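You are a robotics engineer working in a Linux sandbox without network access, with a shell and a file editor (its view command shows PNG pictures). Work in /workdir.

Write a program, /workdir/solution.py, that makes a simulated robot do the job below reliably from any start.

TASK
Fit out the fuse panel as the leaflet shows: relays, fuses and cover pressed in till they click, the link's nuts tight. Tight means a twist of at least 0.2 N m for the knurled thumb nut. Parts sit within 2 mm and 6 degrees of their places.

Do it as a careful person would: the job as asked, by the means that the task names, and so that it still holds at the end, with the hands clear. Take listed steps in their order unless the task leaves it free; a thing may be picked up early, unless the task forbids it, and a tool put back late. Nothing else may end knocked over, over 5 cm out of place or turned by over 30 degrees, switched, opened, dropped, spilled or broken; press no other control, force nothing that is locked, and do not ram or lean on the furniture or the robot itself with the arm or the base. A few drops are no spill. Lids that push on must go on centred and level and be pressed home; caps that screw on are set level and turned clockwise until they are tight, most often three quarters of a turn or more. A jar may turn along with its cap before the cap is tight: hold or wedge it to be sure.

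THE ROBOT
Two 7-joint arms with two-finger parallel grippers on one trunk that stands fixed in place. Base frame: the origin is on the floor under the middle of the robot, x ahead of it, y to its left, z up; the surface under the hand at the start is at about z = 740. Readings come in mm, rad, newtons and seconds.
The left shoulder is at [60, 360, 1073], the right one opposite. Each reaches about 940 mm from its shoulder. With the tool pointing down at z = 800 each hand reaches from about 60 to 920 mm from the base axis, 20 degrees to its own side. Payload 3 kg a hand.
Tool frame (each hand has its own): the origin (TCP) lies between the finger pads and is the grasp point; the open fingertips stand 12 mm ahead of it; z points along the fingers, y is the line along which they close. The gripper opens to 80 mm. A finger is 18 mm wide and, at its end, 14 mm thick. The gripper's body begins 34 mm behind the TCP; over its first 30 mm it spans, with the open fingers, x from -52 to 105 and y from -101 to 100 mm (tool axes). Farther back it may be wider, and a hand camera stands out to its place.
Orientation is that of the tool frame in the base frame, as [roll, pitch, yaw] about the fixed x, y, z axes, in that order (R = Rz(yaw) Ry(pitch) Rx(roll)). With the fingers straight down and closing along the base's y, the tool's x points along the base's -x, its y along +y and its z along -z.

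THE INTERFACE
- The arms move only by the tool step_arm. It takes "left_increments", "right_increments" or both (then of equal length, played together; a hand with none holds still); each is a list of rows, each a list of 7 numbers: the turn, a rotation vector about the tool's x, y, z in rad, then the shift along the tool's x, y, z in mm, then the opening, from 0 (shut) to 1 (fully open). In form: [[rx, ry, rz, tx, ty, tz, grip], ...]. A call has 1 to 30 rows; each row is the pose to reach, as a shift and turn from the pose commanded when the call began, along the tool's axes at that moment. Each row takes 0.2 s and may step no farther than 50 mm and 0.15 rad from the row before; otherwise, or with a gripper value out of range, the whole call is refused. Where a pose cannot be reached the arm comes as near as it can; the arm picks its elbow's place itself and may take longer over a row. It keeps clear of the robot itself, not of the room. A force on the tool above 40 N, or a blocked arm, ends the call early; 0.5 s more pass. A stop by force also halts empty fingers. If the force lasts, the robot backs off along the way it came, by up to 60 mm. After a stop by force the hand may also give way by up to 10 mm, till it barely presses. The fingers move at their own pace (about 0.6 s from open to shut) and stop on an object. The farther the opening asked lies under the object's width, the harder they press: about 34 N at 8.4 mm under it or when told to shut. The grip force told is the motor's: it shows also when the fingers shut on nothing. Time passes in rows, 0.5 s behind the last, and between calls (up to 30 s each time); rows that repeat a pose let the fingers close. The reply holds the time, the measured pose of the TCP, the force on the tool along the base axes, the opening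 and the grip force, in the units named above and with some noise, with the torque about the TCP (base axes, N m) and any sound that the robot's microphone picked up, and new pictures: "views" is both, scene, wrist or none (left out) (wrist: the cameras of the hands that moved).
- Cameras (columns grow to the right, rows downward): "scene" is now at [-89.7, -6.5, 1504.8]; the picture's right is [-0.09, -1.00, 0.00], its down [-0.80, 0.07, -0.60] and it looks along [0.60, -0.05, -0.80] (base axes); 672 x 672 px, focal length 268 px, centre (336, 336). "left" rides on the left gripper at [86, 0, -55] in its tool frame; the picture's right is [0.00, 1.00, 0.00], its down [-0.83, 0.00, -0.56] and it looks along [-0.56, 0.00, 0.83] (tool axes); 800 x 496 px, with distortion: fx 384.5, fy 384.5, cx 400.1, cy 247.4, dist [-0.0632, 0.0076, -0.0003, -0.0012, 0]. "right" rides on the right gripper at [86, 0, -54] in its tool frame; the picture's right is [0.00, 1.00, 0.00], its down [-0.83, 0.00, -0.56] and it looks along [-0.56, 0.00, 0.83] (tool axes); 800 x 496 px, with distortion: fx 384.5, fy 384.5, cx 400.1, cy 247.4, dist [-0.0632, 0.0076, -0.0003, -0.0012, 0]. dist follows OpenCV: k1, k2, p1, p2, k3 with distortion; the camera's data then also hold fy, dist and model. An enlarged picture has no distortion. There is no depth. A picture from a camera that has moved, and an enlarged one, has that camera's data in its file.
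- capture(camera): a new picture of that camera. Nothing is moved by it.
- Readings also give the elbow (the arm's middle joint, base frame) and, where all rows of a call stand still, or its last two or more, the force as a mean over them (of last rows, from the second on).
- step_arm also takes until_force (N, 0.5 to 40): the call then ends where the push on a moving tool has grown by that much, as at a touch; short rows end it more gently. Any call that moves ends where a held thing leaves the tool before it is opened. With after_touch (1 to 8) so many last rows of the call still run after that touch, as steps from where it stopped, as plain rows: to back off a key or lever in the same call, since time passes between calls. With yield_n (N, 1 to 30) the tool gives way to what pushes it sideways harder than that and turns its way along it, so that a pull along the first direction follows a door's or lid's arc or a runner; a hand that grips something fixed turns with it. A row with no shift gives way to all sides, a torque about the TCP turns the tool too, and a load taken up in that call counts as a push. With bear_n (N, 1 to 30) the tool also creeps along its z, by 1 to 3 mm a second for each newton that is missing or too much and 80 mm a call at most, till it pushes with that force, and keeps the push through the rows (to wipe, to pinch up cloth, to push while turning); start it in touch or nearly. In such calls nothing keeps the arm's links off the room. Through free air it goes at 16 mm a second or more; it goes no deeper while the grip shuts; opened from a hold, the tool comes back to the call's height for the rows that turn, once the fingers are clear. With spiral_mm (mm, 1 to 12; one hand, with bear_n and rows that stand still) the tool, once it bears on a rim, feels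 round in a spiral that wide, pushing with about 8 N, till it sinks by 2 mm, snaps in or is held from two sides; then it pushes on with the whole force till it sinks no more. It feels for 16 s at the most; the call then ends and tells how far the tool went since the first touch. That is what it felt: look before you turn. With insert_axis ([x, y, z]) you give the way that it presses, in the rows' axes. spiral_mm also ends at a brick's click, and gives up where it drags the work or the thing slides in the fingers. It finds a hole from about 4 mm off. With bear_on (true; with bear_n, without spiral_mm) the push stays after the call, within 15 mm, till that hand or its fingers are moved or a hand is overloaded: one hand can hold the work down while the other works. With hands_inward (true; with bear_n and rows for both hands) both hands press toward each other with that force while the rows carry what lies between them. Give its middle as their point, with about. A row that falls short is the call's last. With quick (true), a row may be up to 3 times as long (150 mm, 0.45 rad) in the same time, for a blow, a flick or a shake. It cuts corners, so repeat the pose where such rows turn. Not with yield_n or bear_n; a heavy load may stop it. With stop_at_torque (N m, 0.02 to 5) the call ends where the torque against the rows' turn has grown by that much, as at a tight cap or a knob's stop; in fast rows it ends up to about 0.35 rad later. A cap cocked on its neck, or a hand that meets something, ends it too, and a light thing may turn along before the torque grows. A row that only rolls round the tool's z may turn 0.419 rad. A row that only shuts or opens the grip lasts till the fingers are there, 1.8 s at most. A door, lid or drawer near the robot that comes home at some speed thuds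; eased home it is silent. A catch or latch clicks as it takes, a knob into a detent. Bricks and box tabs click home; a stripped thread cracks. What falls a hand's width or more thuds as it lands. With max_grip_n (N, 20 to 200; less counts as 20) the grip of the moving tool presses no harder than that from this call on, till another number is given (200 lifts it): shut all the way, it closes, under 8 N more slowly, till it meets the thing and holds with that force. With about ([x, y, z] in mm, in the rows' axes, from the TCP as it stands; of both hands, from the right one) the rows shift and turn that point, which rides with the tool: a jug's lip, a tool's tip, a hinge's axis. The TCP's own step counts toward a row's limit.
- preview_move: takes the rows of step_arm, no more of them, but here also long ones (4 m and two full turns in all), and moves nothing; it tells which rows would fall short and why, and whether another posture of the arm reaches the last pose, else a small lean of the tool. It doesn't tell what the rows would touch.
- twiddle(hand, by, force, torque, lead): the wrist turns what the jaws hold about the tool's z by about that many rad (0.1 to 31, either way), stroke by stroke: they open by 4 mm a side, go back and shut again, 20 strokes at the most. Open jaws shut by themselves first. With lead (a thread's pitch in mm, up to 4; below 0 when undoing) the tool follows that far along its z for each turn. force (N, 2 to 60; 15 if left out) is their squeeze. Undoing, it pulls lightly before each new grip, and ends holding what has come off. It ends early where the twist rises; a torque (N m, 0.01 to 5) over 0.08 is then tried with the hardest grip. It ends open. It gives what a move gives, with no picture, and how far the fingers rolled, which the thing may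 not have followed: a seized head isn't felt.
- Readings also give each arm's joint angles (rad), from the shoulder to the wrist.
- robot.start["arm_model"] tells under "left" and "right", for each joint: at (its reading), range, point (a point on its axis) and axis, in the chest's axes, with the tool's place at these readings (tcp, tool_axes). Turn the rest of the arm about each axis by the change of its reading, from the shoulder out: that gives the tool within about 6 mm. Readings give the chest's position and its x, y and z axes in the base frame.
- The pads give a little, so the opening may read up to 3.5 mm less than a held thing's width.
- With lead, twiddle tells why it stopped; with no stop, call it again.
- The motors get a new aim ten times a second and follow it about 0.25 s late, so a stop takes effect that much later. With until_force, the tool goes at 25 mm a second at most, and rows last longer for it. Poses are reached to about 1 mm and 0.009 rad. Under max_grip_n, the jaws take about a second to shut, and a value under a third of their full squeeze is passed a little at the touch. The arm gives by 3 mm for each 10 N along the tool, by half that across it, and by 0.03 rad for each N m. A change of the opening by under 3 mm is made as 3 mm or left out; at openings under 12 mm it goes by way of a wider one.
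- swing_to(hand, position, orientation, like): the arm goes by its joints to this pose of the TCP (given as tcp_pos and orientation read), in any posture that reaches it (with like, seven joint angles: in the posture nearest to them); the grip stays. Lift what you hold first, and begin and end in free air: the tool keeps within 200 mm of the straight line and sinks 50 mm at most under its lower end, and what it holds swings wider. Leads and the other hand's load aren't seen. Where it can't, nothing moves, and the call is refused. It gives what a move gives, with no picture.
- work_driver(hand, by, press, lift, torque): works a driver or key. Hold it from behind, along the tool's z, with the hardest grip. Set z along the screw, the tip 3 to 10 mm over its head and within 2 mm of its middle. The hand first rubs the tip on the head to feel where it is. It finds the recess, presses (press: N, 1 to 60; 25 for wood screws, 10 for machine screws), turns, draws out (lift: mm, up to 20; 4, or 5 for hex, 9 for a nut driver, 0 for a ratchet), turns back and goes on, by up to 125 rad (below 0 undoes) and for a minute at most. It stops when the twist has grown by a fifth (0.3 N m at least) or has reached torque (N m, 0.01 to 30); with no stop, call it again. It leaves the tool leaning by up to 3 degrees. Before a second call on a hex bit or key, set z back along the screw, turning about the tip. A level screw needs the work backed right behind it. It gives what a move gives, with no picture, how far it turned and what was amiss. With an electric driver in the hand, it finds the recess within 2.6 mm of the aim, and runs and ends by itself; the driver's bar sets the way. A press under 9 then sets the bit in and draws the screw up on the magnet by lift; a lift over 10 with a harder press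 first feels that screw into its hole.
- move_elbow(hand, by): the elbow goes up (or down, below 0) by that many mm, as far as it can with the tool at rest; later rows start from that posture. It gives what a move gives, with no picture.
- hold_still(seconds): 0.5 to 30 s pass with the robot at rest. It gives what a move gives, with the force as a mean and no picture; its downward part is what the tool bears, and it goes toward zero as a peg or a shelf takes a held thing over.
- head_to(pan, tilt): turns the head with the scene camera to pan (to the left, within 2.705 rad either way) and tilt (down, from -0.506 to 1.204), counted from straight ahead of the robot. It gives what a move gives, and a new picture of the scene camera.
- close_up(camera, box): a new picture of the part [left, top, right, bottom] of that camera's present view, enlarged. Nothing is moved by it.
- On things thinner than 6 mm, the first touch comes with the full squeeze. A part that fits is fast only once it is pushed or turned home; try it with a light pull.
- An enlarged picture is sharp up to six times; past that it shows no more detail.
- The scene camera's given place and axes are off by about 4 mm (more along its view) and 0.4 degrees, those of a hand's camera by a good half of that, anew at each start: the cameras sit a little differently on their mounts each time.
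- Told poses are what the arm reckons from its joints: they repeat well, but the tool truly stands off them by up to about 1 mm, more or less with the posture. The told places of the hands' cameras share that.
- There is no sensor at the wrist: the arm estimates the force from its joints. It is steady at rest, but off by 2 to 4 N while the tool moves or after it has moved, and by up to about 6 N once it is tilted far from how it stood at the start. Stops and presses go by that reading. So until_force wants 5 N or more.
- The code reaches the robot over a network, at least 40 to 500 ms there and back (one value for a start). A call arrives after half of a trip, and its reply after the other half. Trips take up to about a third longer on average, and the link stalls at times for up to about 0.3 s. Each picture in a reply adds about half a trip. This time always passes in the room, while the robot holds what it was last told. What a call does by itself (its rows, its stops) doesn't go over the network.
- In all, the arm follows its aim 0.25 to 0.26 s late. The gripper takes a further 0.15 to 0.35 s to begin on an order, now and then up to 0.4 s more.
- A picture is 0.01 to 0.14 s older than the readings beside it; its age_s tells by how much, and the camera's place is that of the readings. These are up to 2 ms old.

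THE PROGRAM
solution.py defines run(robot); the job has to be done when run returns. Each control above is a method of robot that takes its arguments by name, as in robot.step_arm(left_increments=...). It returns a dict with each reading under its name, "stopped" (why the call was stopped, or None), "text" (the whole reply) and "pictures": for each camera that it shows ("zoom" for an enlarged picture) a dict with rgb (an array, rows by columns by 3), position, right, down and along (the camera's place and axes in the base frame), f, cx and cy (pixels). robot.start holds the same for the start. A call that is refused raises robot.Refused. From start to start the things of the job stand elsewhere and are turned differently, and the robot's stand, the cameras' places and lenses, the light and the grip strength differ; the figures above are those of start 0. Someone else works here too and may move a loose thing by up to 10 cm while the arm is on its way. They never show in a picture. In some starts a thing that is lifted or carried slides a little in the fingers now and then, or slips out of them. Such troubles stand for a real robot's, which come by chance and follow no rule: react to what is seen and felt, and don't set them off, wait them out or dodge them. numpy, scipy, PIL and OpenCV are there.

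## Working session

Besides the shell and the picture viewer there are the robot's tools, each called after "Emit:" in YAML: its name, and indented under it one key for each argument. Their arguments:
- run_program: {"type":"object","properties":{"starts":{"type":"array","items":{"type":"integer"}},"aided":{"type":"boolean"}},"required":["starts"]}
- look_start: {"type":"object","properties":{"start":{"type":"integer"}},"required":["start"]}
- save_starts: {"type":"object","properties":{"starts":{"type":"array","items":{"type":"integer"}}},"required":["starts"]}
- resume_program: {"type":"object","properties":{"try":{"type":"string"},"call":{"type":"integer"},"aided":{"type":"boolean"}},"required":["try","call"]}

Start 0 reads:
clock: 0.0
left_tcp_pos: [502.4, 245.9, 1017.0]
left_orientation: [3.141, 0.0, -3.142]
left_ft_force: [0.0, 0.0, 0.0]
left_ft_torque: [0.0, 0.0, 0.0]
left_finger_gap: 80.0
left_grasp_force: 0.0
left_joint angles: [0.127, -0.204, 0.122, 2.447, 0.031, 0.897, 0.229]
left_elbow: [75.2, 347.8, 1398.9]
right_tcp_pos: [500.0, -177.7, 1066.3]
right_orientation: [-3.142, 0.0, -3.142]
right_ft_force: [0.0, 0.0, 0.0]
right_ft_torque: [0.0, 0.0, 0.0]
right_finger_gap: 80.0
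right_grasp_force: 0.0
right_joint angles: [0.279, -0.208, 0.108, 2.316, 0.026, 1.031, 0.372]
right_elbow: [72.0, -346.9, 1399.1]
chest position: [0.0, 0.1, 1073.0]
chest axes: [[1.0, 0.0004, 0.0], [-0.0004, 1.0, 0.0], [0.0, 0.0, 1.0]]
head pan, tilt: [-0.087, 0.929]
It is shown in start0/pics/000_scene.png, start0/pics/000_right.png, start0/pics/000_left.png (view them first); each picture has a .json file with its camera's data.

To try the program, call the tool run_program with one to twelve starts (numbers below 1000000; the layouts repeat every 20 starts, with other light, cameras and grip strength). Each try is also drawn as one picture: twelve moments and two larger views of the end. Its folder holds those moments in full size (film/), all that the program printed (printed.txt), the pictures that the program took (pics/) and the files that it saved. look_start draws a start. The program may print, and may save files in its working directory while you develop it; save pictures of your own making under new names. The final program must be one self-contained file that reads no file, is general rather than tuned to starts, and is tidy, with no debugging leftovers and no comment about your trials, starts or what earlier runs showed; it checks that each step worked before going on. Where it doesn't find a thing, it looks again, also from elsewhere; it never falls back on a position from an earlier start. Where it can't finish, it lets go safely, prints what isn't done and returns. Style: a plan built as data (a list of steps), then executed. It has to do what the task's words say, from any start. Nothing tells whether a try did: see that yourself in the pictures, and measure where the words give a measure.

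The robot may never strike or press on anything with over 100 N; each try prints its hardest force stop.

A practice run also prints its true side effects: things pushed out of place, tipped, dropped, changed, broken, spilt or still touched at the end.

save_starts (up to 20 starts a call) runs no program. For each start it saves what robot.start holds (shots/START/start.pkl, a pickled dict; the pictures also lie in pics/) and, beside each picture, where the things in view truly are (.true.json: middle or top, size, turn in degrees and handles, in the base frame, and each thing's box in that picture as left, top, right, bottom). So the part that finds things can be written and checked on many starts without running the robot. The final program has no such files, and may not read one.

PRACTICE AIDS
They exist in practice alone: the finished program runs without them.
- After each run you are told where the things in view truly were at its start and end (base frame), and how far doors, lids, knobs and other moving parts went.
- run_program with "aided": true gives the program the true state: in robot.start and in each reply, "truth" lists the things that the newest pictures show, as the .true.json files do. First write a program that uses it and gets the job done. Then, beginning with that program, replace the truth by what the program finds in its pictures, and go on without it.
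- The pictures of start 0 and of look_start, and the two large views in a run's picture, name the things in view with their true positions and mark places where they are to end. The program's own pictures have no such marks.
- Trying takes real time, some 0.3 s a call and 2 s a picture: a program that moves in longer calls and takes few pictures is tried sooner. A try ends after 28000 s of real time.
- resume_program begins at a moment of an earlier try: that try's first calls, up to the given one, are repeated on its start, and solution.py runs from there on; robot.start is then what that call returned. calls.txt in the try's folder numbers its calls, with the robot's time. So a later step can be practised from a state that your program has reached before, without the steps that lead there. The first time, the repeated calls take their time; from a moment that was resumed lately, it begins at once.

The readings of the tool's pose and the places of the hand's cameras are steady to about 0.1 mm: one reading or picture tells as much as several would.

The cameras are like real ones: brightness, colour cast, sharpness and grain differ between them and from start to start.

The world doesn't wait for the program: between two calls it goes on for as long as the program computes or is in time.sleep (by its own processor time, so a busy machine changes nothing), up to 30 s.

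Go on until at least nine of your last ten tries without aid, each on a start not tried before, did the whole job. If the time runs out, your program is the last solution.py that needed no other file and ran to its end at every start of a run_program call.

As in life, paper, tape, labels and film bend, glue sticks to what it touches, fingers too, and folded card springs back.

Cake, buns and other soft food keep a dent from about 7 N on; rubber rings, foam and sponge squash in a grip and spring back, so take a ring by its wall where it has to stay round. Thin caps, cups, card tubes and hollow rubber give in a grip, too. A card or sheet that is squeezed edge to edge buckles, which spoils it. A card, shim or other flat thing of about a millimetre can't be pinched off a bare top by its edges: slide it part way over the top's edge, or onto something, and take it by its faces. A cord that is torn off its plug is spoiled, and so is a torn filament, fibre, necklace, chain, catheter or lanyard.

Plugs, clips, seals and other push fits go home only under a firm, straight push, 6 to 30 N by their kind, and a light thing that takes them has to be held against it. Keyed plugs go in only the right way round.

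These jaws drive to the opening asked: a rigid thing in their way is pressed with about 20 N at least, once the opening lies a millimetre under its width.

```bash
cd /workdir; ls -laR . | head -50; cat start0/pics/*.json; nproc; free -g; python3 -c "import cv2, scipy, numpy; print(cv2.__version__, scipy.__version__, numpy.__version__)"; pip list 2>/dev/null
```

```text
.:
total 16
drwxr-xr-x  4 agent agent 4096 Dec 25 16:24 .
drwxr-xr-x 22 root  root  4096 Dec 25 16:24 ..
drwxr-xr-x  2 agent agent 4096 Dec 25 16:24 pics
drwxr-xr-x  3 agent agent 4096 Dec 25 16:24 start0

./pics:
total 8
drwxr-xr-x 2 agent agent 4096 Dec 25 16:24 .
drwxr-xr-x 4 agent agent 4096 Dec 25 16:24 ..

./start0:
total 12
drwxr-xr-x 3 agent agent 4096 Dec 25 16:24 .
drwxr-xr-x 4 agent agent 4096 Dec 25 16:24 ..
drwxr-xr-x 2 agent agent 4096 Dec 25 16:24 pics

./start0/pics:
total 1636
drwxr-xr-x 2 agent agent   4096 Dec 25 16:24 .
drwxr-xr-x 3 agent agent   4096 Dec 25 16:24 ..
-rw-r--r-- 1 agent agent    273 Jan  1  1970 000_left.json
-rw-r--r-- 1 agent agent 535901 Jan  1  1970 000_left.png
-rw-r--r-- 1 agent agent    274 Jan  1  1970 000_right.json
-rw-r--r-- 1 agent agent 504229 Jan  1  1970 000_right.png
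-rw-r--r-- 1 agent agent    193 Jan  1  1970 000_scene.json
-rw-r--r-- 1 agent agent 607721 Jan  1  1970 000_scene.png
{"position": [416.9, 246.0, 1071.7], "right": [-0.0012, 1.0, 0.0007], "down": [0.8266, 0.0006, 0.5627], "along": [0.5627, 0.0013, -0.8266], "f": 384.5, "cx": 400.1, "cy": 247.4, "fy": 384.5, "dist": [-0.0632, 0.0076, -0.0003, -0.0012, 0], "model": "radial", "age_s": 0.027}{"position": [413.6, -177.5, 1120.7], "right": [-0.0012, 1.0, 0.0008], "down": [0.8262, 0.0006, 0.5633], "along": [0.5633, 0.0013, -0.8262], "f": 384.5, "cx": 400.1, "cy": 247.4, "fy": 384.5, "dist": [-0.0632, 0.0076, -0.0003, -0.0012, 0], "model": "radial", "age_s": 0.042}{"position": [-89.7, -6.5, 1504.8], "right": [-0.0859, -0.9963, 0.0], "down": [-0.798, 0.0688, -0.5987], "along": [0.5964, -0.0514, -0.801], "f": 268.3, "cx": 336.0, "cy": 336.0, "age_s": 0.03}2
               total        used        free      shared  buff/cache   available
Mem:               3           0           3           0           0           3
Swap:              0           0           0
4.12.0 1.16.1 2.3.5
```

View /workdir/start0/pics/000_scene.png

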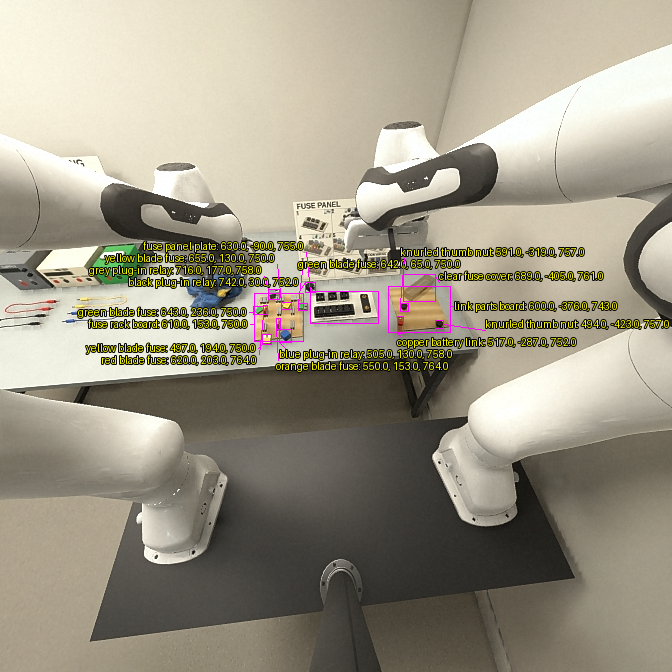

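View /workdir/start0/pics/000_right.png

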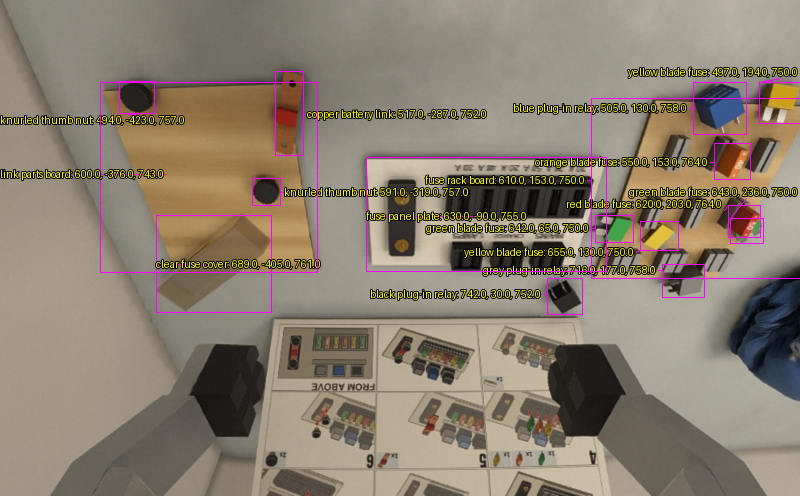

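View /workdir/start0/pics/000_left.png

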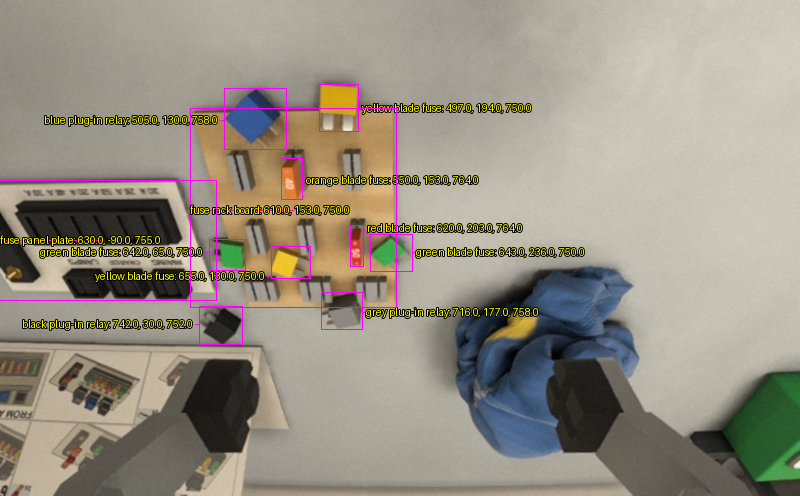

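Emit:
save_starts:
  starts: [0,1,2,3,4,5,6,7,8,9,10,11,12,13,14,15,16,17,18,19]

```text
shots/0: start.pkl, pics/000_scene.true.json, pics/000_right.true.json, pics/000_left.true.json
shots/1: start.pkl, pics/000_scene.true.json, pics/000_right.true.json, pics/000_left.true.json
shots/2: start.pkl, pics/000_scene.true.json, pics/000_right.true.json, pics/000_left.true.json
shots/3: start.pkl, pics/000_scene.true.json, pics/000_right.true.json, pics/000_left.true.json
shots/4: start.pkl, pics/000_scene.true.json, pics/000_right.true.json, pics/000_left.true.json
shots/5: start.pkl, pics/000_scene.true.json, pics/000_right.true.json, pics/000_left.true.json
shots/6: start.pkl, pics/000_scene.true.json, pics/000_right.true.json, pics/000_left.true.json
shots/7: start.pkl, pics/000_scene.true.json, pics/000_right.true.json, pics/000_left.true.json
shots/8: start.pkl, pics/000_scene.true.json, pics/000_right.true.json, pics/000_left.true.json
shots/9: start.pkl, pics/000_scene.true.json, pics/000_right.true.json, pics/000_left.true.json
shots/10: start.pkl, pics/000_scene.true.json, pics/000_right.true.json, pics/000_left.true.json
shots/11: start.pkl, pics/000_scene.true.json, pics/000_right.true.json, pics/000_left.true.json
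shots/12: start.pkl, pics/000_scene.true.json, pics/000_right.true.json, pics/000_left.true.json
shots/13: start.pkl, pics/000_scene.true.json, pics/000_right.true.json, pics/000_left.true.json
shots/14: start.pkl, pics/000_scene.true.json, pics/000_right.true.json, pics/000_left.true.json
shots/15: start.pkl, pics/000_scene.true.json, pics/000_right.true.json, pics/000_left.true.json
shots/16: start.pkl, pics/000_scene.true.json, pics/000_right.true.json, pics/000_left.true.json
shots/17: start.pkl, pics/000_scene.true.json, pics/000_right.true.json, pics/000_left.true.json
shots/18: start.pkl, pics/000_scene.true.json, pics/000_right.true.json, pics/000_left.true.json
shots/19: start.pkl, pics/000_scene.true.json, pics/000_right.true.json, pics/000_left.true.json
```

```bash
cd /workdir; ls shots/0 shots/0/pics; cat shots/0/pics/000_scene.true.json; python3 -c "
import pickle
d=pickle.load(open('shots/0/start.pkl','rb'))
for k,v in d.items():
    if k=='pictures':
        for c,p in v.items(): print(c,{a:(b if a!='rgb' else b.shape) for a,b in p.items()})
    else: print(k,v)
"
```

```text
shots/0:
pics
start.pkl

shots/0/pics:
000_left.json
000_left.png
000_left.true.json
000_right.json
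000_right.png
000_right.true.json
000_scene.json
000_scene.png
000_scene.true.json
{"time_s": 0.0, "things": [{"name": "copper battery link", "centre": [517.0, -287.0, 752.0], "size": [19.0, 80.0, 13.0], "yaw": -106.0, "tilt": 0, "foot_top_z": [746.0, 759.0], "box": [397, 316, 403, 333]}, {"name": "black plug-in relay", "centre": [742.0, 30.0, 752.0], "size": [28.0, 24.0, 38.0], "yaw": 131.0, "tilt": 90, "foot_top_z": [740.0, 764.0], "box": [305, 282, 315, 292]}, {"name": "blue plug-in relay", "centre": [505.0, 130.0, 758.0], "size": [28.0, 24.0, 38.0], "yaw": -51.0, "tilt": 90, "foot_top_z": [746.0, 770.0], "box": [279, 329, 291, 342]}, {"name": "grey plug-in relay", "centre": [716.0, 177.0, 758.0], "size": [28.0, 24.0, 38.0], "yaw": -164.0, "tilt": 90, "foot_top_z": [746.0, 770.0], "box": [268, 289, 279, 299]}, {"name": "green blade fuse", "centre": [642.0, 65.0, 750.0], "size": [9.0, 29.0, 34.0], "yaw": -95.0, "tilt": 90, "foot_top_z": [746.0, 755.0], "box": [298, 303, 307, 310]}, {"name": "yellow blade fuse", "centre": [497.0, 194.0, 750.0], "size": [9.0, 29.0, 34.0], "yaw": 180.0, "tilt": 108, "foot_top_z": [740.0, 760.0], "box": [262, 334, 271, 344]}, {"name": "red blade fuse", "centre": [620.0, 203.0, 764.0], "size": [9.0, 29.0, 34.0], "yaw": -90.0, "tilt": 0, "foot_top_z": [747.0, 782.0], "box": [263, 305, 267, 314]}, {"name": "yellow blade fuse", "centre": [655.0, 130.0, 750.0], "size": [9.0, 29.0, 34.0], "yaw": 63.0, "tilt": 90, "foot_top_z": [746.0, 755.0], "box": [281, 302, 291, 309]}, {"name": "orange blade fuse", "centre": [550.0, 153.0, 764.0], "size": [9.0, 29.0, 34.0], "yaw": -90.0, "tilt": 0, "foot_top_z": [747.0, 782.0], "box": [276, 318, 280, 329]}, {"name": "green blade fuse", "centre": [643.0, 236.0, 750.0], "size": [9.0, 29.0, 34.0], "yaw": 101.0,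 "tilt": 90, "foot_top_z": [746.0, 755.0], "box": [253, 306, 263, 314]}, {"name": "knurled thumb nut", "centre": [494.0, -423.0, 757.0], "size": [26.0, 26.0, 22.0], "yaw": -173.0, "tilt": 0, "foot_top_z": [746.0, 768.0], "box": [435, 320, 443, 328]}, {"name": "knurled thumb nut", "centre": [591.0, -319.0, 757.0], "size": [26.0, 26.0, 22.0], "yaw": 115.0, "tilt": 0, "foot_top_z": [746.0, 768.0], "box": [400, 303, 408, 311]}, {"name": "clear fuse cover", "centre": [689.0, -405.0, 761.0], "size": [150.0, 44.0, 30.0], "yaw": -53.0, "tilt": 0, "foot_top_z": [746.0, 775.0], "box": [403, 274, 435, 301]}, {"name": "fuse rack board", "centre": [610.0, 153.0, 750.0], "size": [170.0, 220.0, 20.0], "yaw": -90.0, "tilt": 0, "foot_top_z": [740.0, 760.0], "box": [254, 293, 303, 341]}, {"name": "fuse panel plate", "centre": [630.0, -90.0, 755.0], "size": [250.0, 136.0, 30.0], "yaw": -90.0, "tilt": 0, "foot_top_z": [740.0, 770.0], "box": [310, 291, 378, 323]}, {"name": "link parts board", "centre": [600.0, -376.0, 743.0], "size": [180.0, 220.0, 6.0], "yaw": -89.0, "tilt": 0, "foot_top_z": [740.0, 746.0], "box": [388, 286, 450, 332]}]}stopped None
text clock: 0.0
left_tcp_pos: [502.4, 245.9, 1017.0]
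left_orientation: [3.141, 0.0, -3.142]
left_ft_force: [0.0, 0.0, 0.0]
left_ft_torque: [0.0, 0.0, 0.0]
left_finger_gap: 80.0
left_grasp_force: 0.0
left_joint angles: [0.127, -0.204, 0.122, 2.447, 0.031, 0.897, 0.229]
left_elbow: [75.2, 347.8, 1398.9]
right_tcp_pos: [500.0, -177.7, 1066.3]
right_orientation: [-3.142, 0.0, -3.142]
right_ft_force: [0.0, 0.0, 0.0]
right_ft_torque: [0.0, 0.0, 0.0]
right_finger_gap: 80.0
right_grasp_force: 0.0
right_joint angles: [0.279, -0.208, 0.108, 2.316, 0.026, 1.031, 0.372]
right_elbow: [72.0, -346.9, 1399.1]
chest position: [0.0, 0.1, 1073.0]
chest axes: [[1.0, 0.0004, 0.0], [-0.0004, 1.0, 0.0], [0.0, 0.0, 1.0]]
head pan, tilt: [-0.087, 0.929]
clock 0.0
left_tcp_pos [502.4, 245.9, 1017.0]
left_orientation [3.141, 0.0, -3.142]
left_ft_force [0.0, 0.0, 0.0]
left_ft_torque [0.0, 0.0, 0.0]
left_finger_gap 80.0
left_grasp_force 0.0
left_joint angles [0.127, -0.204, 0.122, 2.447, 0.031, 0.897, 0.229]
left_elbow [75.2, 347.8, 1398.9]
right_tcp_pos [500.0, -177.7, 1066.3]
right_orientation [-3.142, 0.0, -3.142]
right_ft_force [0.0, 0.0, 0.0]
right_ft_torque [0.0, 0.0, 0.0]
right_finger_gap 80.0
right_grasp_force 0.0
right_joint angles [0.279, -0.208, 0.108, 2.316, 0.026, 1.031, 0.372]
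right_elbow [72.0, -346.9, 1399.1]
chest position [0.0, 0.1, 1073.0]
chest axes [[1.0, 0.0004, 0.0], [-0.0004, 1.0, 0.0], [0.0, 0.0, 1.0]]
head pan, tilt [-0.087, 0.929]
scene {'position': array([ -89.7,   -6.5, 1504.8]), 'right': array([-0.0859, -0.9963,  0.    ]), 'down': array([-0.798 ,  0.0688, -0.5987]), 'along': array([ 0.5964, -0.0514, -0.801 ]), 'f': 268.3, 'cx': 336.0, 'cy': 336.0, 'age_s': 0.03, 'rgb': (672, 672, 3)}
right {'position': array([ 413.6, -177.5, 1120.7]), 'right': array([-1.2e-03,  1.0e+00,  8.0e-04]), 'down': array([8.262e-01, 6.000e-04, 5.633e-01]), 'along': array([ 0.5633,  0.0013, -0.8262]), 'f': 384.5, 'cx': 400.1, 'cy': 247.4, 'fy': 384.5, 'dist': array([-0.0632,  0.0076, -0.0003, -0.0012,  0.    ]), 'model': 'radial', 'age_s': 0.042, 'rgb': (496, 800, 3)}
left {'position': array([ 416.9,  246. , 1071.7]), 'right': array([-1.2e-03,  1.0e+00,  7.0e-04]), 'down': array([8.266e-01, 6.000e-04, 5.627e-01]), 'along': array([ 0.5627,  0.0013, -0.8266]), 'f': 384.5, 'cx': 400.1, 'cy': 247.4, 'fy': 384.5, 'dist': array([-0.0632,  0.0076, -0.0003, -0.0012,  0.    ]), 'model': 'radial', 'age_s': 0.027, 'rgb': (496, 800, 3)}
arm_model {'left': {'at': [0.12828, -0.20385, 0.12217, 2.4473, 0.03159, 0.89675, 0.22846], 'range': [[-2.86234, 2.86234], [-1.72788, 1.72788], [-2.86234, 2.86234], [0.10472, 3.03687], [-2.86234, 2.86234], [-0.57596, 3.12414], [-3.64774, 2.07694]], 'point': [[60.0, 360.0, 0.0], [60.0, 360.0, 0.0], [-3.4, 368.2, 309.5], [74.8, 347.9, 326.0], [416.6, 265.9, 150.8], [416.6, 265.9, 150.8], [502.3, 245.9, 43.8]], 'axis': [[0.0, 0.0, -1.0], [0.1279, 0.9918, 0.0], [0.2007, -0.0259, -0.9793], [0.2454, 0.9691, 0.0247], [-0.7611, 0.1768, 0.6241], [0.2263, 0.9741, 0.0], [-0.0001, 0.0, 1.0]], 'slides': [False, False, False, False, False, False, False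], 'tcp': [502.4, 245.9, -56.2], 'tool_axes': [[-1.0, -0.0002, -0.0001], [-0.0002, 1.0, 0.0], [0.0001, 0.0, -1.0]]}, 'right': {'at': [0.27995, -0.20769, 0.10804, 2.31553, 0.02618, 1.03184, 0.3721], 'range': [[-2.86234, 2.86234], [-1.72788, 1.72788], [-2.86234, 2.86234], [0.10472, 3.03687], [-2.86234, 2.86234], [-0.57596, 3.12414], [-3.64774, 2.07694]], 'point': [[60.0, -360.0, 0.0], [60.0, -360.0, 0.0], [-2.6, -378.0, 309.2], [72.0, -347.3, 326.1], [417.8, -209.9, 200.2], [417.8, -209.9, 200.2], [499.8, -177.9, 93.2]], 'axis': [[0.0, 0.0, 1.0], [-0.2763, 0.9611, 0.0], [-0.1982, -0.057, 0.9785], [-0.3761, 0.9263, -0.0222], [0.7999, 0.3125, -0.5124], [-0.3637, 0.9315, 0.0003], [0.0007, 0.0006, -1.0]], 'slides': [False, False, False, False, False, False, False], 'tcp': [499.9, -177.8, -6.8], 'tool_axes': [[-1.0, -0.0002, -0.0007], [-0.0002, 1.0, 0.0006], [0.0007, 0.0006, -1.0]]}}
```

```bash
cd /workdir; python3 -c "
import json,pickle
for s in range(20):
    d=pickle.load(open(f'shots/{s}/start.pkl','rb'))
    print('==',s,d['left_tcp_pos'],d['right_tcp_pos'],d['left_orientation'],d['right_orientation'], d['text'].split('\n')[-3:], d['pictures']['scene']['position'])
    T={}
    for c in ['scene','left','right']:
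        for t in json.load(open(f'shots/{s}/pics/000_{c}.true.json'))['things']:
            T[(t['name'],tuple(t['centre']))]=t
    for t in T.values():
        print('  %-22s'%t['name'],t['centre'],t['size'],t['yaw'],t['tilt'],t['foot_top_z'])
" | sed 's/\.0\b//g' | head -190
```

```text
== 0 [502.4, 245.9, 1017] [500, -177.7, 1066.3] [3.141, 0, -3.142] [-3.142, 0, -3.142] ['chest position: [0, 0.1, 1073]', 'chest axes: [[1, 0.0004, 0], [-0.0004, 1, 0], [0, 0, 1]]', 'head pan, tilt: [-0.087, 0.929]'] [ -89.7   -6.5 1504.8]
  copper battery link    [517, -287, 752] [19, 80, 13] -106 0 [746, 759]
  black plug-in relay    [742, 30, 752] [28, 24, 38] 131 90 [740, 764]
  blue plug-in relay     [505, 130, 758] [28, 24, 38] -51 90 [746, 770]
  grey plug-in relay     [716, 177, 758] [28, 24, 38] -164 90 [746, 770]
  green blade fuse       [642, 65, 750] [9, 29, 34] -95 90 [746, 755]
  yellow blade fuse      [497, 194, 750] [9, 29, 34] 180 108 [740, 760]
  red blade fuse         [620, 203, 764] [9, 29, 34] -90 0 [747, 782]
  yellow blade fuse      [655, 130, 750] [9, 29, 34] 63 90 [746, 755]
  orange blade fuse      [550, 153, 764] [9, 29, 34] -90 0 [747, 782]
  green blade fuse       [643, 236, 750] [9, 29, 34] 101 90 [746, 755]
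  knurled thumb nut      [494, -423, 757] [26, 26, 22] -173 0 [746, 768]
  knurled thumb nut      [591, -319, 757] [26, 26, 22] 115 0 [746, 768]
  clear fuse cover       [689, -405, 761] [150, 44, 30] -53 0 [746, 775]
  fuse rack board        [610, 153, 750] [170, 220, 20] -90 0 [740, 760]
  fuse panel plate       [630, -90, 755] [250, 136, 30] -90 0 [740, 770]
  link parts board       [600, -376, 743] [180, 220, 6] -89 0 [740, 746]
== 1 [685.1, 142.4, 1041.8] [488.4, -255.8, 1048.3] [3.141, 0, -3.141] [3.141, 0, 3.142] ['chest position: [-0, 0, 1073]', 'chest axes: [[1, 0.0004, 0], [-0.0004, 1, 0], [0, 0, 1]]', 'head pan, tilt: [-0.138, 0.691]'] [ -78.6  -12.  1524.1]
  copper battery link    [567, -443, 752] [19, 80, 13] 171 7 [740, 763]
  black plug-in relay    [794, 53, 752] [28, 24, 38] 100 90 [740, 764]
  blue plug-in relay     [688, 110, 758] [28, 24, 38] 4 90 [746, 770]
  grey plug-in relay     [792, 116, 752] [28, 24, 38] 26 90 [740, 764]
  green blade fuse       [695, 154, 750] [9, 29, 34] 105 90 [746, 755]
  yellow blade fuse      [557, 196, 750] [9, 29, 34] 163 90 [746, 755]
  red blade fuse         [653, 225, 764] [9, 29, 34] -86 0 [747, 782]
  yellow blade fuse      [572, 144, 750] [9, 29, 34] -163 90 [746, 755]
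  orange blade fuse      [586, 170, 764] [9, 29, 34] -86 0 [747, 782]
  green blade fuse       [605, 96, 750] [9, 29, 34] -81 90 [746, 755]
  knurled thumb nut      [543, -271, 751] [26, 26, 22] 49 0 [740, 762]
  knurled thumb nut      [664, -225, 755] [26, 26, 22] -31 152 [737, 773]
  clear fuse cover       [791, -389, 759] [150, 44, 30] -78 6 [740, 777]
  fuse rack board        [646, 174, 750] [170, 220, 20] -86 0 [740, 760]
  link parts board       [660, -345, 743] [180, 220, 6] -90 0 [740, 746]
  fuse panel plate       [680, -90, 755] [250, 136, 30] -90 0 [740, 770]
== 2 [606.8, 211.8, 1047.9] [556.7, -320.4, 1073.8] [-3.141, 0, 3.142] [-3.142, 0, 3.142] ['chest position: [-0, 0.2, 1073.1]', 'chest axes: [[1, 0, 0], [0, 1, 0], [0, 0, 1]]', 'head pan, tilt: [-0.08, 1.019]'] [ -95.2   -5.5 1498.3]
  copper battery link    [483, -285, 752] [19, 80, 13] -116 0 [746, 759]
  black plug-in relay    [692, 188, 752] [28, 24, 38] 112 90 [740, 764]
  blue plug-in relay     [622, 262, 753] [28, 24, 38] -48 76 [737, 770]
  grey plug-in relay     [692, 27, 752] [28, 24, 38] 79 90 [740, 764]
  green blade fuse       [571, 64, 750] [9, 29, 34] -90 100 [740, 759]
  yellow blade fuse      [449, 235, 750] [9, 29, 34] 169 90 [746, 755]
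  red blade fuse         [570, 203, 764] [9, 29, 34] -90 0 [747, 782]
  yellow blade fuse      [560, 125, 750] [9, 29, 34] 3 90 [746, 755]
  orange blade fuse      [515, 235, 750] [9, 29, 34] 94 90 [746, 755]
  green blade fuse       [512, 77, 750] [9, 29, 34] -97 90 [746, 755]
  knurled thumb nut      [456, -400, 757] [26, 26, 22] -110 0 [746, 768]
  knurled thumb nut      [573, -401, 757] [26, 26, 22] 62 0 [746, 768]
  clear fuse cover       [638, -295, 761] [150, 44, 30] 172 0 [746, 775]
  fuse rack board        [560, 153, 750] [170, 220, 20] -90 0 [740, 760]
  link parts board       [564, -365, 743] [180, 220, 6] -88 0 [740, 746]Traceback (most recent call last):
  File "<string>", line 11, in <module>
    print('  %-22s'%t['name'],t['centre'],t['size'],t['yaw'],t['tilt'],t['foot_top_z'])
                                          ~^^^^^^^^
KeyError: 'size'
```

```bash
cd /workdir; python3 -c "
import json,pickle
for s in range(2,20):
    d=pickle.load(open(f'shots/{s}/start.pkl','rb'))
    print('==',s,d['left_tcp_pos'],d['right_tcp_pos'], d['text'].split('\n')[-1:])
    T={}
    for c in ['scene','left','right']:
        for t in json.load(open(f'shots/{s}/pics/000_{c}.true.json'))['things']:
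            if 'size' not in t: 
                if s==2: print(t)
                continue
            T[(t['name'],tuple(t['centre']))]=t
    print('; '.join('%s %s y%d t%d'%(''.join(w[:3] for w in t['name'].split()[::2]),','.join('%d'%v for v in t['centre']),t['yaw'],t['tilt']) for t in T.values()))
" | sed 's/\.0\b//g' 
```

```text
== 2 [606.8, 211.8, 1047.9] [556.7, -320.4, 1073.8] ['head pan, tilt: [-0.08, 1.019]']
{'name': 'blue workshop t-shirt', 'centre': [728, 407, 784], 'corners': [[643, 508, 742], [665, 332, 801], [818, 336, 743], [793, 555, 747]], 'top_z': 884, 'own_corners': [[822, 416, 744], [718, 388, 742], [809, 536, 752], [797, 348, 741]], 'lies_open': 0.12, 'neck': [618, 440, 744], 'box': [136, 198, 214, 273]}
{'name': 'blue workshop t-shirt', 'centre': [728, 407, 784], 'corners': [[643, 508, 742], [665, 332, 801], [818, 336, 743], [793, 555, 747]], 'top_z': 884, 'own_corners': [[822, 416, 744], [718, 388, 742], [809, 536, 752], [797, 348, 741]], 'lies_open': 0.12, 'neck': [618, 440, 744], 'box': [491, 112, 708, 341]}
{'name': 'blue workshop t-shirt', 'centre': [728, 407, 784], 'corners': [[643, 508, 742], [665, 332, 801], [818, 336, 743], [793, 555, 747]], 'top_z': 884, 'own_corners': [[822, 416, 744], [718, 388, 742], [809, 536, 752], [797, 348, 741]], 'lies_open': 0.12, 'neck': [618, 440, 744]}
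coplin 483,-285,752 y-116 t0; blarel 692,188,752 y112 t90; blurel 622,262,753 y-48 t76; grerel 692,27,752 y79 t90; grefus 571,64,750 y-90 t100; yelfus 449,235,750 y169 t90; redfus 570,203,764 y-90 t0; yelfus 560,125,750 y3 t90; orafus 515,235,750 y94 t90; grefus 512,77,750 y-97 t90; knunut 456,-400,757 y-110 t0; knunut 573,-401,757 y62 t0; clecov 638,-295,761 y172 t0; fusboa 560,153,750 y-90 t0; linboa 564,-365,743 y-88 t0
== 3 [556, 245.7, 1002.9] [542.9, -318.5, 1011.7] ['head pan, tilt: [-0.211, 0.901]']
coplin 546,-334,752 y-147 t0; blarel 789,162,752 y91 t90; blurel 543,74,758 y17 t90; grerel 751,110,752 y-13 t90; grefus 547,253,747 y90 t81; yelfus 473,233,744 y30 t90; redfus 620,203,764 y-90 t0; yelfus 503,138,750 y-174 t90; orafus 550,153,764 y-90 t0; grefus 624,262,744 y106 t90; knunut 638,-245,751 y-23 t63; knunut 524,-438,751 y-91 t64; clecov 797,-399,759 y132 t3; fusboa 610,153,750 y-90 t0; linboa 647,-347,743 y-89 t0
== 4 [511.1, 153, 1009.4] [537.7, -432.2, 1090.9] ['head pan, tilt: [-0.136, 0.773]']
coplin 477,-398,752 y-14 t0; blarel 578,6,755 y85 t90; blurel 610,204,755 y-107 t90; grerel 705,115,752 y-161 t90; grefus 520,31,750 y-138 t90; yelfus 397,187,750 y174 t109; redfus 520,153,764 y-90 t0; yelfus 411,35,750 y174 t90; orafus 450,103,764 y-90 t0; grefus 453,16,750 y-90 t101; knunut 421,-456,757 y76 t0; knunut 393,-246,751 y170 t180; clecov 608,-441,760 y20 t4; fusboa 510,103,750 y-90 t0; linboa 494,-405,743 y-95 t0
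== 5 [574.8, 226.1, 1082.1] [468.6, -212.6, 1070.8] ['head pan, tilt: [-0.056, 0.625]']
coplin 591,-307,752 y-9 t0; blarel 856,109,752 y72 t90; blurel 631,260,752 y75 t90; grerel 884,179,752 y70 t90; grefus 721,64,746 y-90 t95; yelfus 607,207,750 y166 t90; redfus 720,203,764 y-90 t0; yelfus 697,124,750 y-165 t90; orafus 650,153,764 y-90 t0; grefus 763,57,748 y-90 t88; knunut 645,-371,757 y82 t0; knunut 590,-425,757 y-77 t0; clecov 814,-404,760 y15 t4; fusboa 710,153,750 y-90 t0; linboa 690,-363,743 y-81 t0; fuspla 730,-90,755 y-90 t0
== 6 [482.3, 54, 1003] [456.5, -458, 982] ['head pan, tilt: [-0.347, 0.819]']
coplin 524,-471,752 y163 t0; blarel 688,-57,766 y-90 t0; blurel 490,-56,755 y-1 t90; grerel 777,6,752 y66 t90; grefus 534,104,747 y90 t83; yelfus 513,49,750 y84 t90; redfus 620,53,764 y-90 t0; yelfus 620,-47,764 y-90 t0; orafus 508,14,750 y160 t90; grefus 641,-88,746 y-88 t95; knunut 580,-373,756 y174 t147; knunut 462,-581,751 y84 t180; clecov 728,-538,760 y-172 t4; linboa 610,-495,743 y-90 t0; fusboa 610,3,750 y-90 t0; fuspla 630,-240,755 y-90 t0
== 7 [624.6, 294.8, 1077.2] [493.5, -270.1, 1001.3] ['head pan, tilt: [-0.239, 0.623]']
coplin 735,-283,752 y140 t0; blarel 851,74,752 y-31 t90; blurel 782,201,766 y-92 t0; grerel 853,192,752 y64 t90; grefus 632,60,750 y-92 t101; yelfus 644,196,764 y-92 t0; redfus 714,193,764 y-92 t0; yelfus 742,86,750 y75 t90; orafus 603,200,750 y172 t90; grefus 624,120,750 y-82 t90; knunut 599,-307,757 y-105 t0; knunut 637,-384,757 y80 t0; clecov 774,-406,761 y-106 t0; linboa 704,-366,743 y-81 t0; fusboa 702,144,750 y-92 t0; fuspla 730,-90,755 y-90 t0
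== 8 [638.6, 189.4, 1038.2] [464.3, -256.4, 1009.3] ['head pan, tilt: [-0.058, 1.021]']
coplin 440,-354,750 y14 t13; blarel 682,77,754 y105 t96; blurel 427,145,753 y48 t75; grerel 703,166,752 y-66 t90; grefus 604,133,750 y-165 t90; yelfus 491,243,749 y91 t107; redfus 570,203,764 y-90 t0; yelfus 562,63,750 y-89 t90; orafus 516,175,750 y178 t90; grefus 537,104,750 y63 t90; knunut 492,-415,757 y-118 t0; knunut 573,-403,757 y137 t0; clecov 693,-402,759 y146 t4; linboa 560,-345,743 y-90 t0; fusboa 560,153,750 y-90 t0; fuspla 580,-90,755 y-90 t0
== 9 [557.1, 120.5, 996.6] [514.4, -292.1, 1041.3] ['head pan, tilt: [-0.131, 0.782]']
coplin 597,-279,752 y-4 t0; blarel 841,101,753 y-108 t75; blurel 788,213,766 y-90 t0; grerel 846,27,752 y96 t90; grefus 743,135,750 y-68 t90; yelfus 650,203,764 y-90 t0; redfus 720,203,764 y-90 t0; yelfus 641,68,751 y-90 t103; orafus 604,146,750 y-171 t90; grefus 593,104,746 y180 t95; knunut 595,-416,757 y-65 t0; knunut 738,-224,755 y-28 t151; clecov 838,-377,759 y26 t3; fusboa 710,153,750 y-90 t0; linboa 700,-340,743 y-92 t0; fuspla 730,-90,755 y-90 t0
== 10 [546.8, 147.1, 1011.3] [482.2, -303.3, 1052.3] ['head pan, tilt: [-0.07, 0.586]']
coplin 632,-427,752 y-47 t0; blarel 841,-65,752 y-173 t90; blurel 785,157,755 y-79 t90; grerel 830,67,756 y-3 t89; grefus 595,64,749 y180 t100; yelfus 598,138,750 y144 t111; redfus 720,103,764 y-90 t0; yelfus 690,-34,750 y-102 t90; orafus 648,126,750 y134 t90; grefus 686,19,750 y0 t90; knunut 602,-490,751 y167 t0; knunut 711,-526,757 y34 t0; clecov 803,-504,761 y71 t0; fusboa 710,53,750 y-90 t0; fuspla 730,-190,755 y-90 t0; linboa 726,-467,743 y-82 t0
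== 11 [563, 236.1, 1069] [641.4, -254.7, 1062.5] ['head pan, tilt: [-0.087, 0.866]']
coplin 503,-300,752 y137 t9; blarel 731,84,756 y8 t90; blurel 688,213,766 y-90 t0; grerel 726,148,757 y39 t98; grefus 659,138,750 y89 t90; yelfus 509,228,750 y125 t90; redfus 620,203,764 y-90 t0; yelfus 592,128,750 y-176 t90; orafus 530,176,750 y15 t90; grefus 518,113,750 y75 t90; knunut 576,-282,757 y149 t0; knunut 543,-444,757 y176 t0; clecov 674,-333,761 y85 t0; fuslea 870,-183,873 y-91 t0; fusboa 610,153,750 y-90 t0; linboa 619,-369,743 y-88 t0
== 12 [574.8, 214.1, 1067.5] [491.6, -329.3, 1080.9] ['head pan, tilt: [-0.052, 0.639]']
coplin 641,-307,752 y-19 t0; blarel 853,44,752 y-58 t90; blurel 750,251,753 y-54 t76; grerel 858,114,752 y-35 t90; grefus 680,123,750 y0 t90; yelfus 647,231,750 y57 t90; redfus 710,198,764 y-98 t0; yelfus 600,128,750 y-146 t90; orafus 604,239,750 y129 t90; grefus 621,21,744 y91 t90; knunut 550,-390,751 y179 t180; knunut 696,-299,757 y-52 t0; clecov 794,-408,761 y81 t1; fusboa 693,149,750 y-98 t0; linboa 707,-373,743 y-98 t0
== 13 [555.4, 227.2, 982.7] [542.5, -312.3, 993.4] ['head pan, tilt: [-0.112, 0.698]']
coplin 538,-417,752 y115 t0; blarel 707,131,752 y19 t90; blurel 640,255,755 y70 t86; grerel 635,136,766 y90 t9; grefus 602,148,750 y-91 t90; yelfus 457,150,750 y154 t90; redfus 570,203,764 y-90 t0; yelfus 571,70,750 y-82 t90; orafus 500,153,764 y-90 t0; grefus 444,117,749 y-180 t99; knunut 422,-260,751 y-93 t0; knunut 458,-302,757 y84 t0; clecov 673,-317,761 y112 t0; fusboa 560,153,750 y-90 t0; linboa 566,-335,743 y-92 t0
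== 14 [548.6, 153.3, 1020.9] [641, -237, 1001.7] ['head pan, tilt: [-0.047, 0.716]']
coplin 542,-257,750 y-32 t29; blarel 839,139,752 y-106 t90; blurel 741,249,756 y134 t97; grerel 797,157,752 y-120 t90; grefus 656,244,749 y90 t100; yelfus 610,178,750 y-89 t90; redfus 670,203,764 y-90 t0; yelfus 706,151,750 y70 t90; orafus 537,198,747 y-180 t74; grefus 557,90,750 y153 t90; knunut 553,-337,757 y147 t0; knunut 760,-433,757 y-139 t0; clecov 762,-319,761 y57 t0; linboa 660,-345,743 y-90 t0; fuspla 680,-90,755 y-90 t0; fusboa 660,153,750 y-90 t0
== 15 [393.6, 614.6, 986.6] [619.9, -261.2, 1083] ['head pan, tilt: [-0.239, 0.752]']
coplin 675,-419,752 y57 t0; blarel 885,87,752 y3 t90; blurel 874,244,756 y112 t104; grerel 899,128,752 y12 t90; grefus 731,235,750 y72 t90; yelfus 681,223,750 y63 t90; redfus 769,198,764 y-90 t0; yelfus 659,120,750 y148 t90; orafus 664,160,750 y118 t90; grefus 684,66,750 y-86 t90; knunut 796,-486,751 y-101 t180; knunut 715,-283,757 y-87 t0; clecov 832,-337,761 y-76 t0; linboa 762,-346,743 y-98 t0; fuspla 780,-90,755 y-90 t0
== 16 [508, 214.5, 1072.9] [586.4, -366.6, 1026] ['head pan, tilt: [-0.243, 0.777]']
coplin 564,-261,752 y53 t0; blarel 700,84,752 y12 t90; blurel 686,223,755 y157 t90; grerel 638,153,766 y-90 t0; grefus 591,236,750 y84 t90; yelfus 494,232,750 y77 t90; redfus 570,203,764 y-90 t0; yelfus 611,126,750 y104 t90; orafus 433,163,745 y-180 t73; grefus 565,61,748 y-90 t81; knunut 480,-340,757 y174 t0; knunut 498,-482,751 y99 t180; clecov 659,-394,761 y-7 t0; linboa 555,-348,743 y-93 t0; fusboa 560,153,750 y-90 t0; fuspla 580,-90,755 y-90 t0
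== 17 [559.3, 129.5, 1052.9] [475.8, -306.6, 1079.4] ['head pan, tilt: [-0.257, 0.709]']
coplin 459,-361,752 y-107 t8; blarel 708,57,752 y-42 t90; blurel 508,73,758 y94 t90; grerel 705,108,752 y-137 t90; grefus 524,221,750 y124 t90; yelfus 454,205,750 y-170 t90; redfus 570,203,764 y-90 t0; yelfus 547,76,750 y-76 t90; orafus 445,153,749 y-1 t107; grefus 447,95,750 y166 t90; knunut 470,-423,757 y-158 t0; knunut 540,-348,757 y-135 t0; clecov 653,-323,761 y101 t0; fusboa 560,153,750 y-90 t0; linboa 571,-348,743 y-89 t0; fuspla 580,-90,755 y-90 t0
== 18 [612.6, 217.5, 1014.9] [552.9, -248.1, 989.2] ['head pan, tilt: [-0.103, 0.88]']
coplin 497,-278,752 y84 t0; blarel 721,111,758 y-132 t90; blurel 597,60,756 y52 t97; grerel 789,159,752 y165 t90; grefus 505,143,750 y160 t90; yelfus 507,198,750 y-158 t90; redfus 620,203,764 y-90 t0; yelfus 629,126,750 y153 t90; orafus 550,153,764 y-90 t0; grefus 531,82,750 y-30 t90; knunut 507,-386,757 y66 t0; knunut 559,-431,757 y-70 t0; clecov 671,-305,761 y131 t0; linboa 606,-343,743 y-88 t0; fusboa 610,153,750 y-90 t0; fuspla 630,-90,755 y-90 t0
== 19 [618.3, 197.5, 1090.8] [588.1, -291.5, 1058.3] ['head pan, tilt: [-0.176, 0.747]']
coplin 704,-391,752 y-101 t0; blarel 835,-58,752 y91 t90; blurel 779,152,755 y-85 t89; grerel 833,51,755 y-38 t82; grefus 598,-30,750 y-125 t90; yelfus 658,133,750 y95 t90; redfus 720,103,764 y-90 t0; yelfus 728,-30,750 y-112 t90; orafus 650,53,764 y-90 t0; grefus 842,143,744 y-163 t90; knunut 615,-501,757 y-57 t0; knunut 745,-519,757 y163 t0; clecov 848,-355,755 y-89 t0; fuspla 730,-190,755 y-90 t0; linboa 697,-443,743 y-95 t0; fusboa 710,53,750 y-90 t0
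```

```bash
cd /workdir; mkdir -p v; python3 -c "
from PIL import Image
for g in range(0,20,4):
    W=Image.new('RGB',(1600,496*4))
    for i in range(4):
        s=g+i
        W.paste(Image.open(f'shots/{s}/pics/000_right.png').rotate(180),(800,496*i))
        W.paste(Image.open(f'shots/{s}/pics/000_left.png').rotate(180),(0,496*i))
    W.save(f'v/m{g}.png')
"
```

```text
(no output)
```

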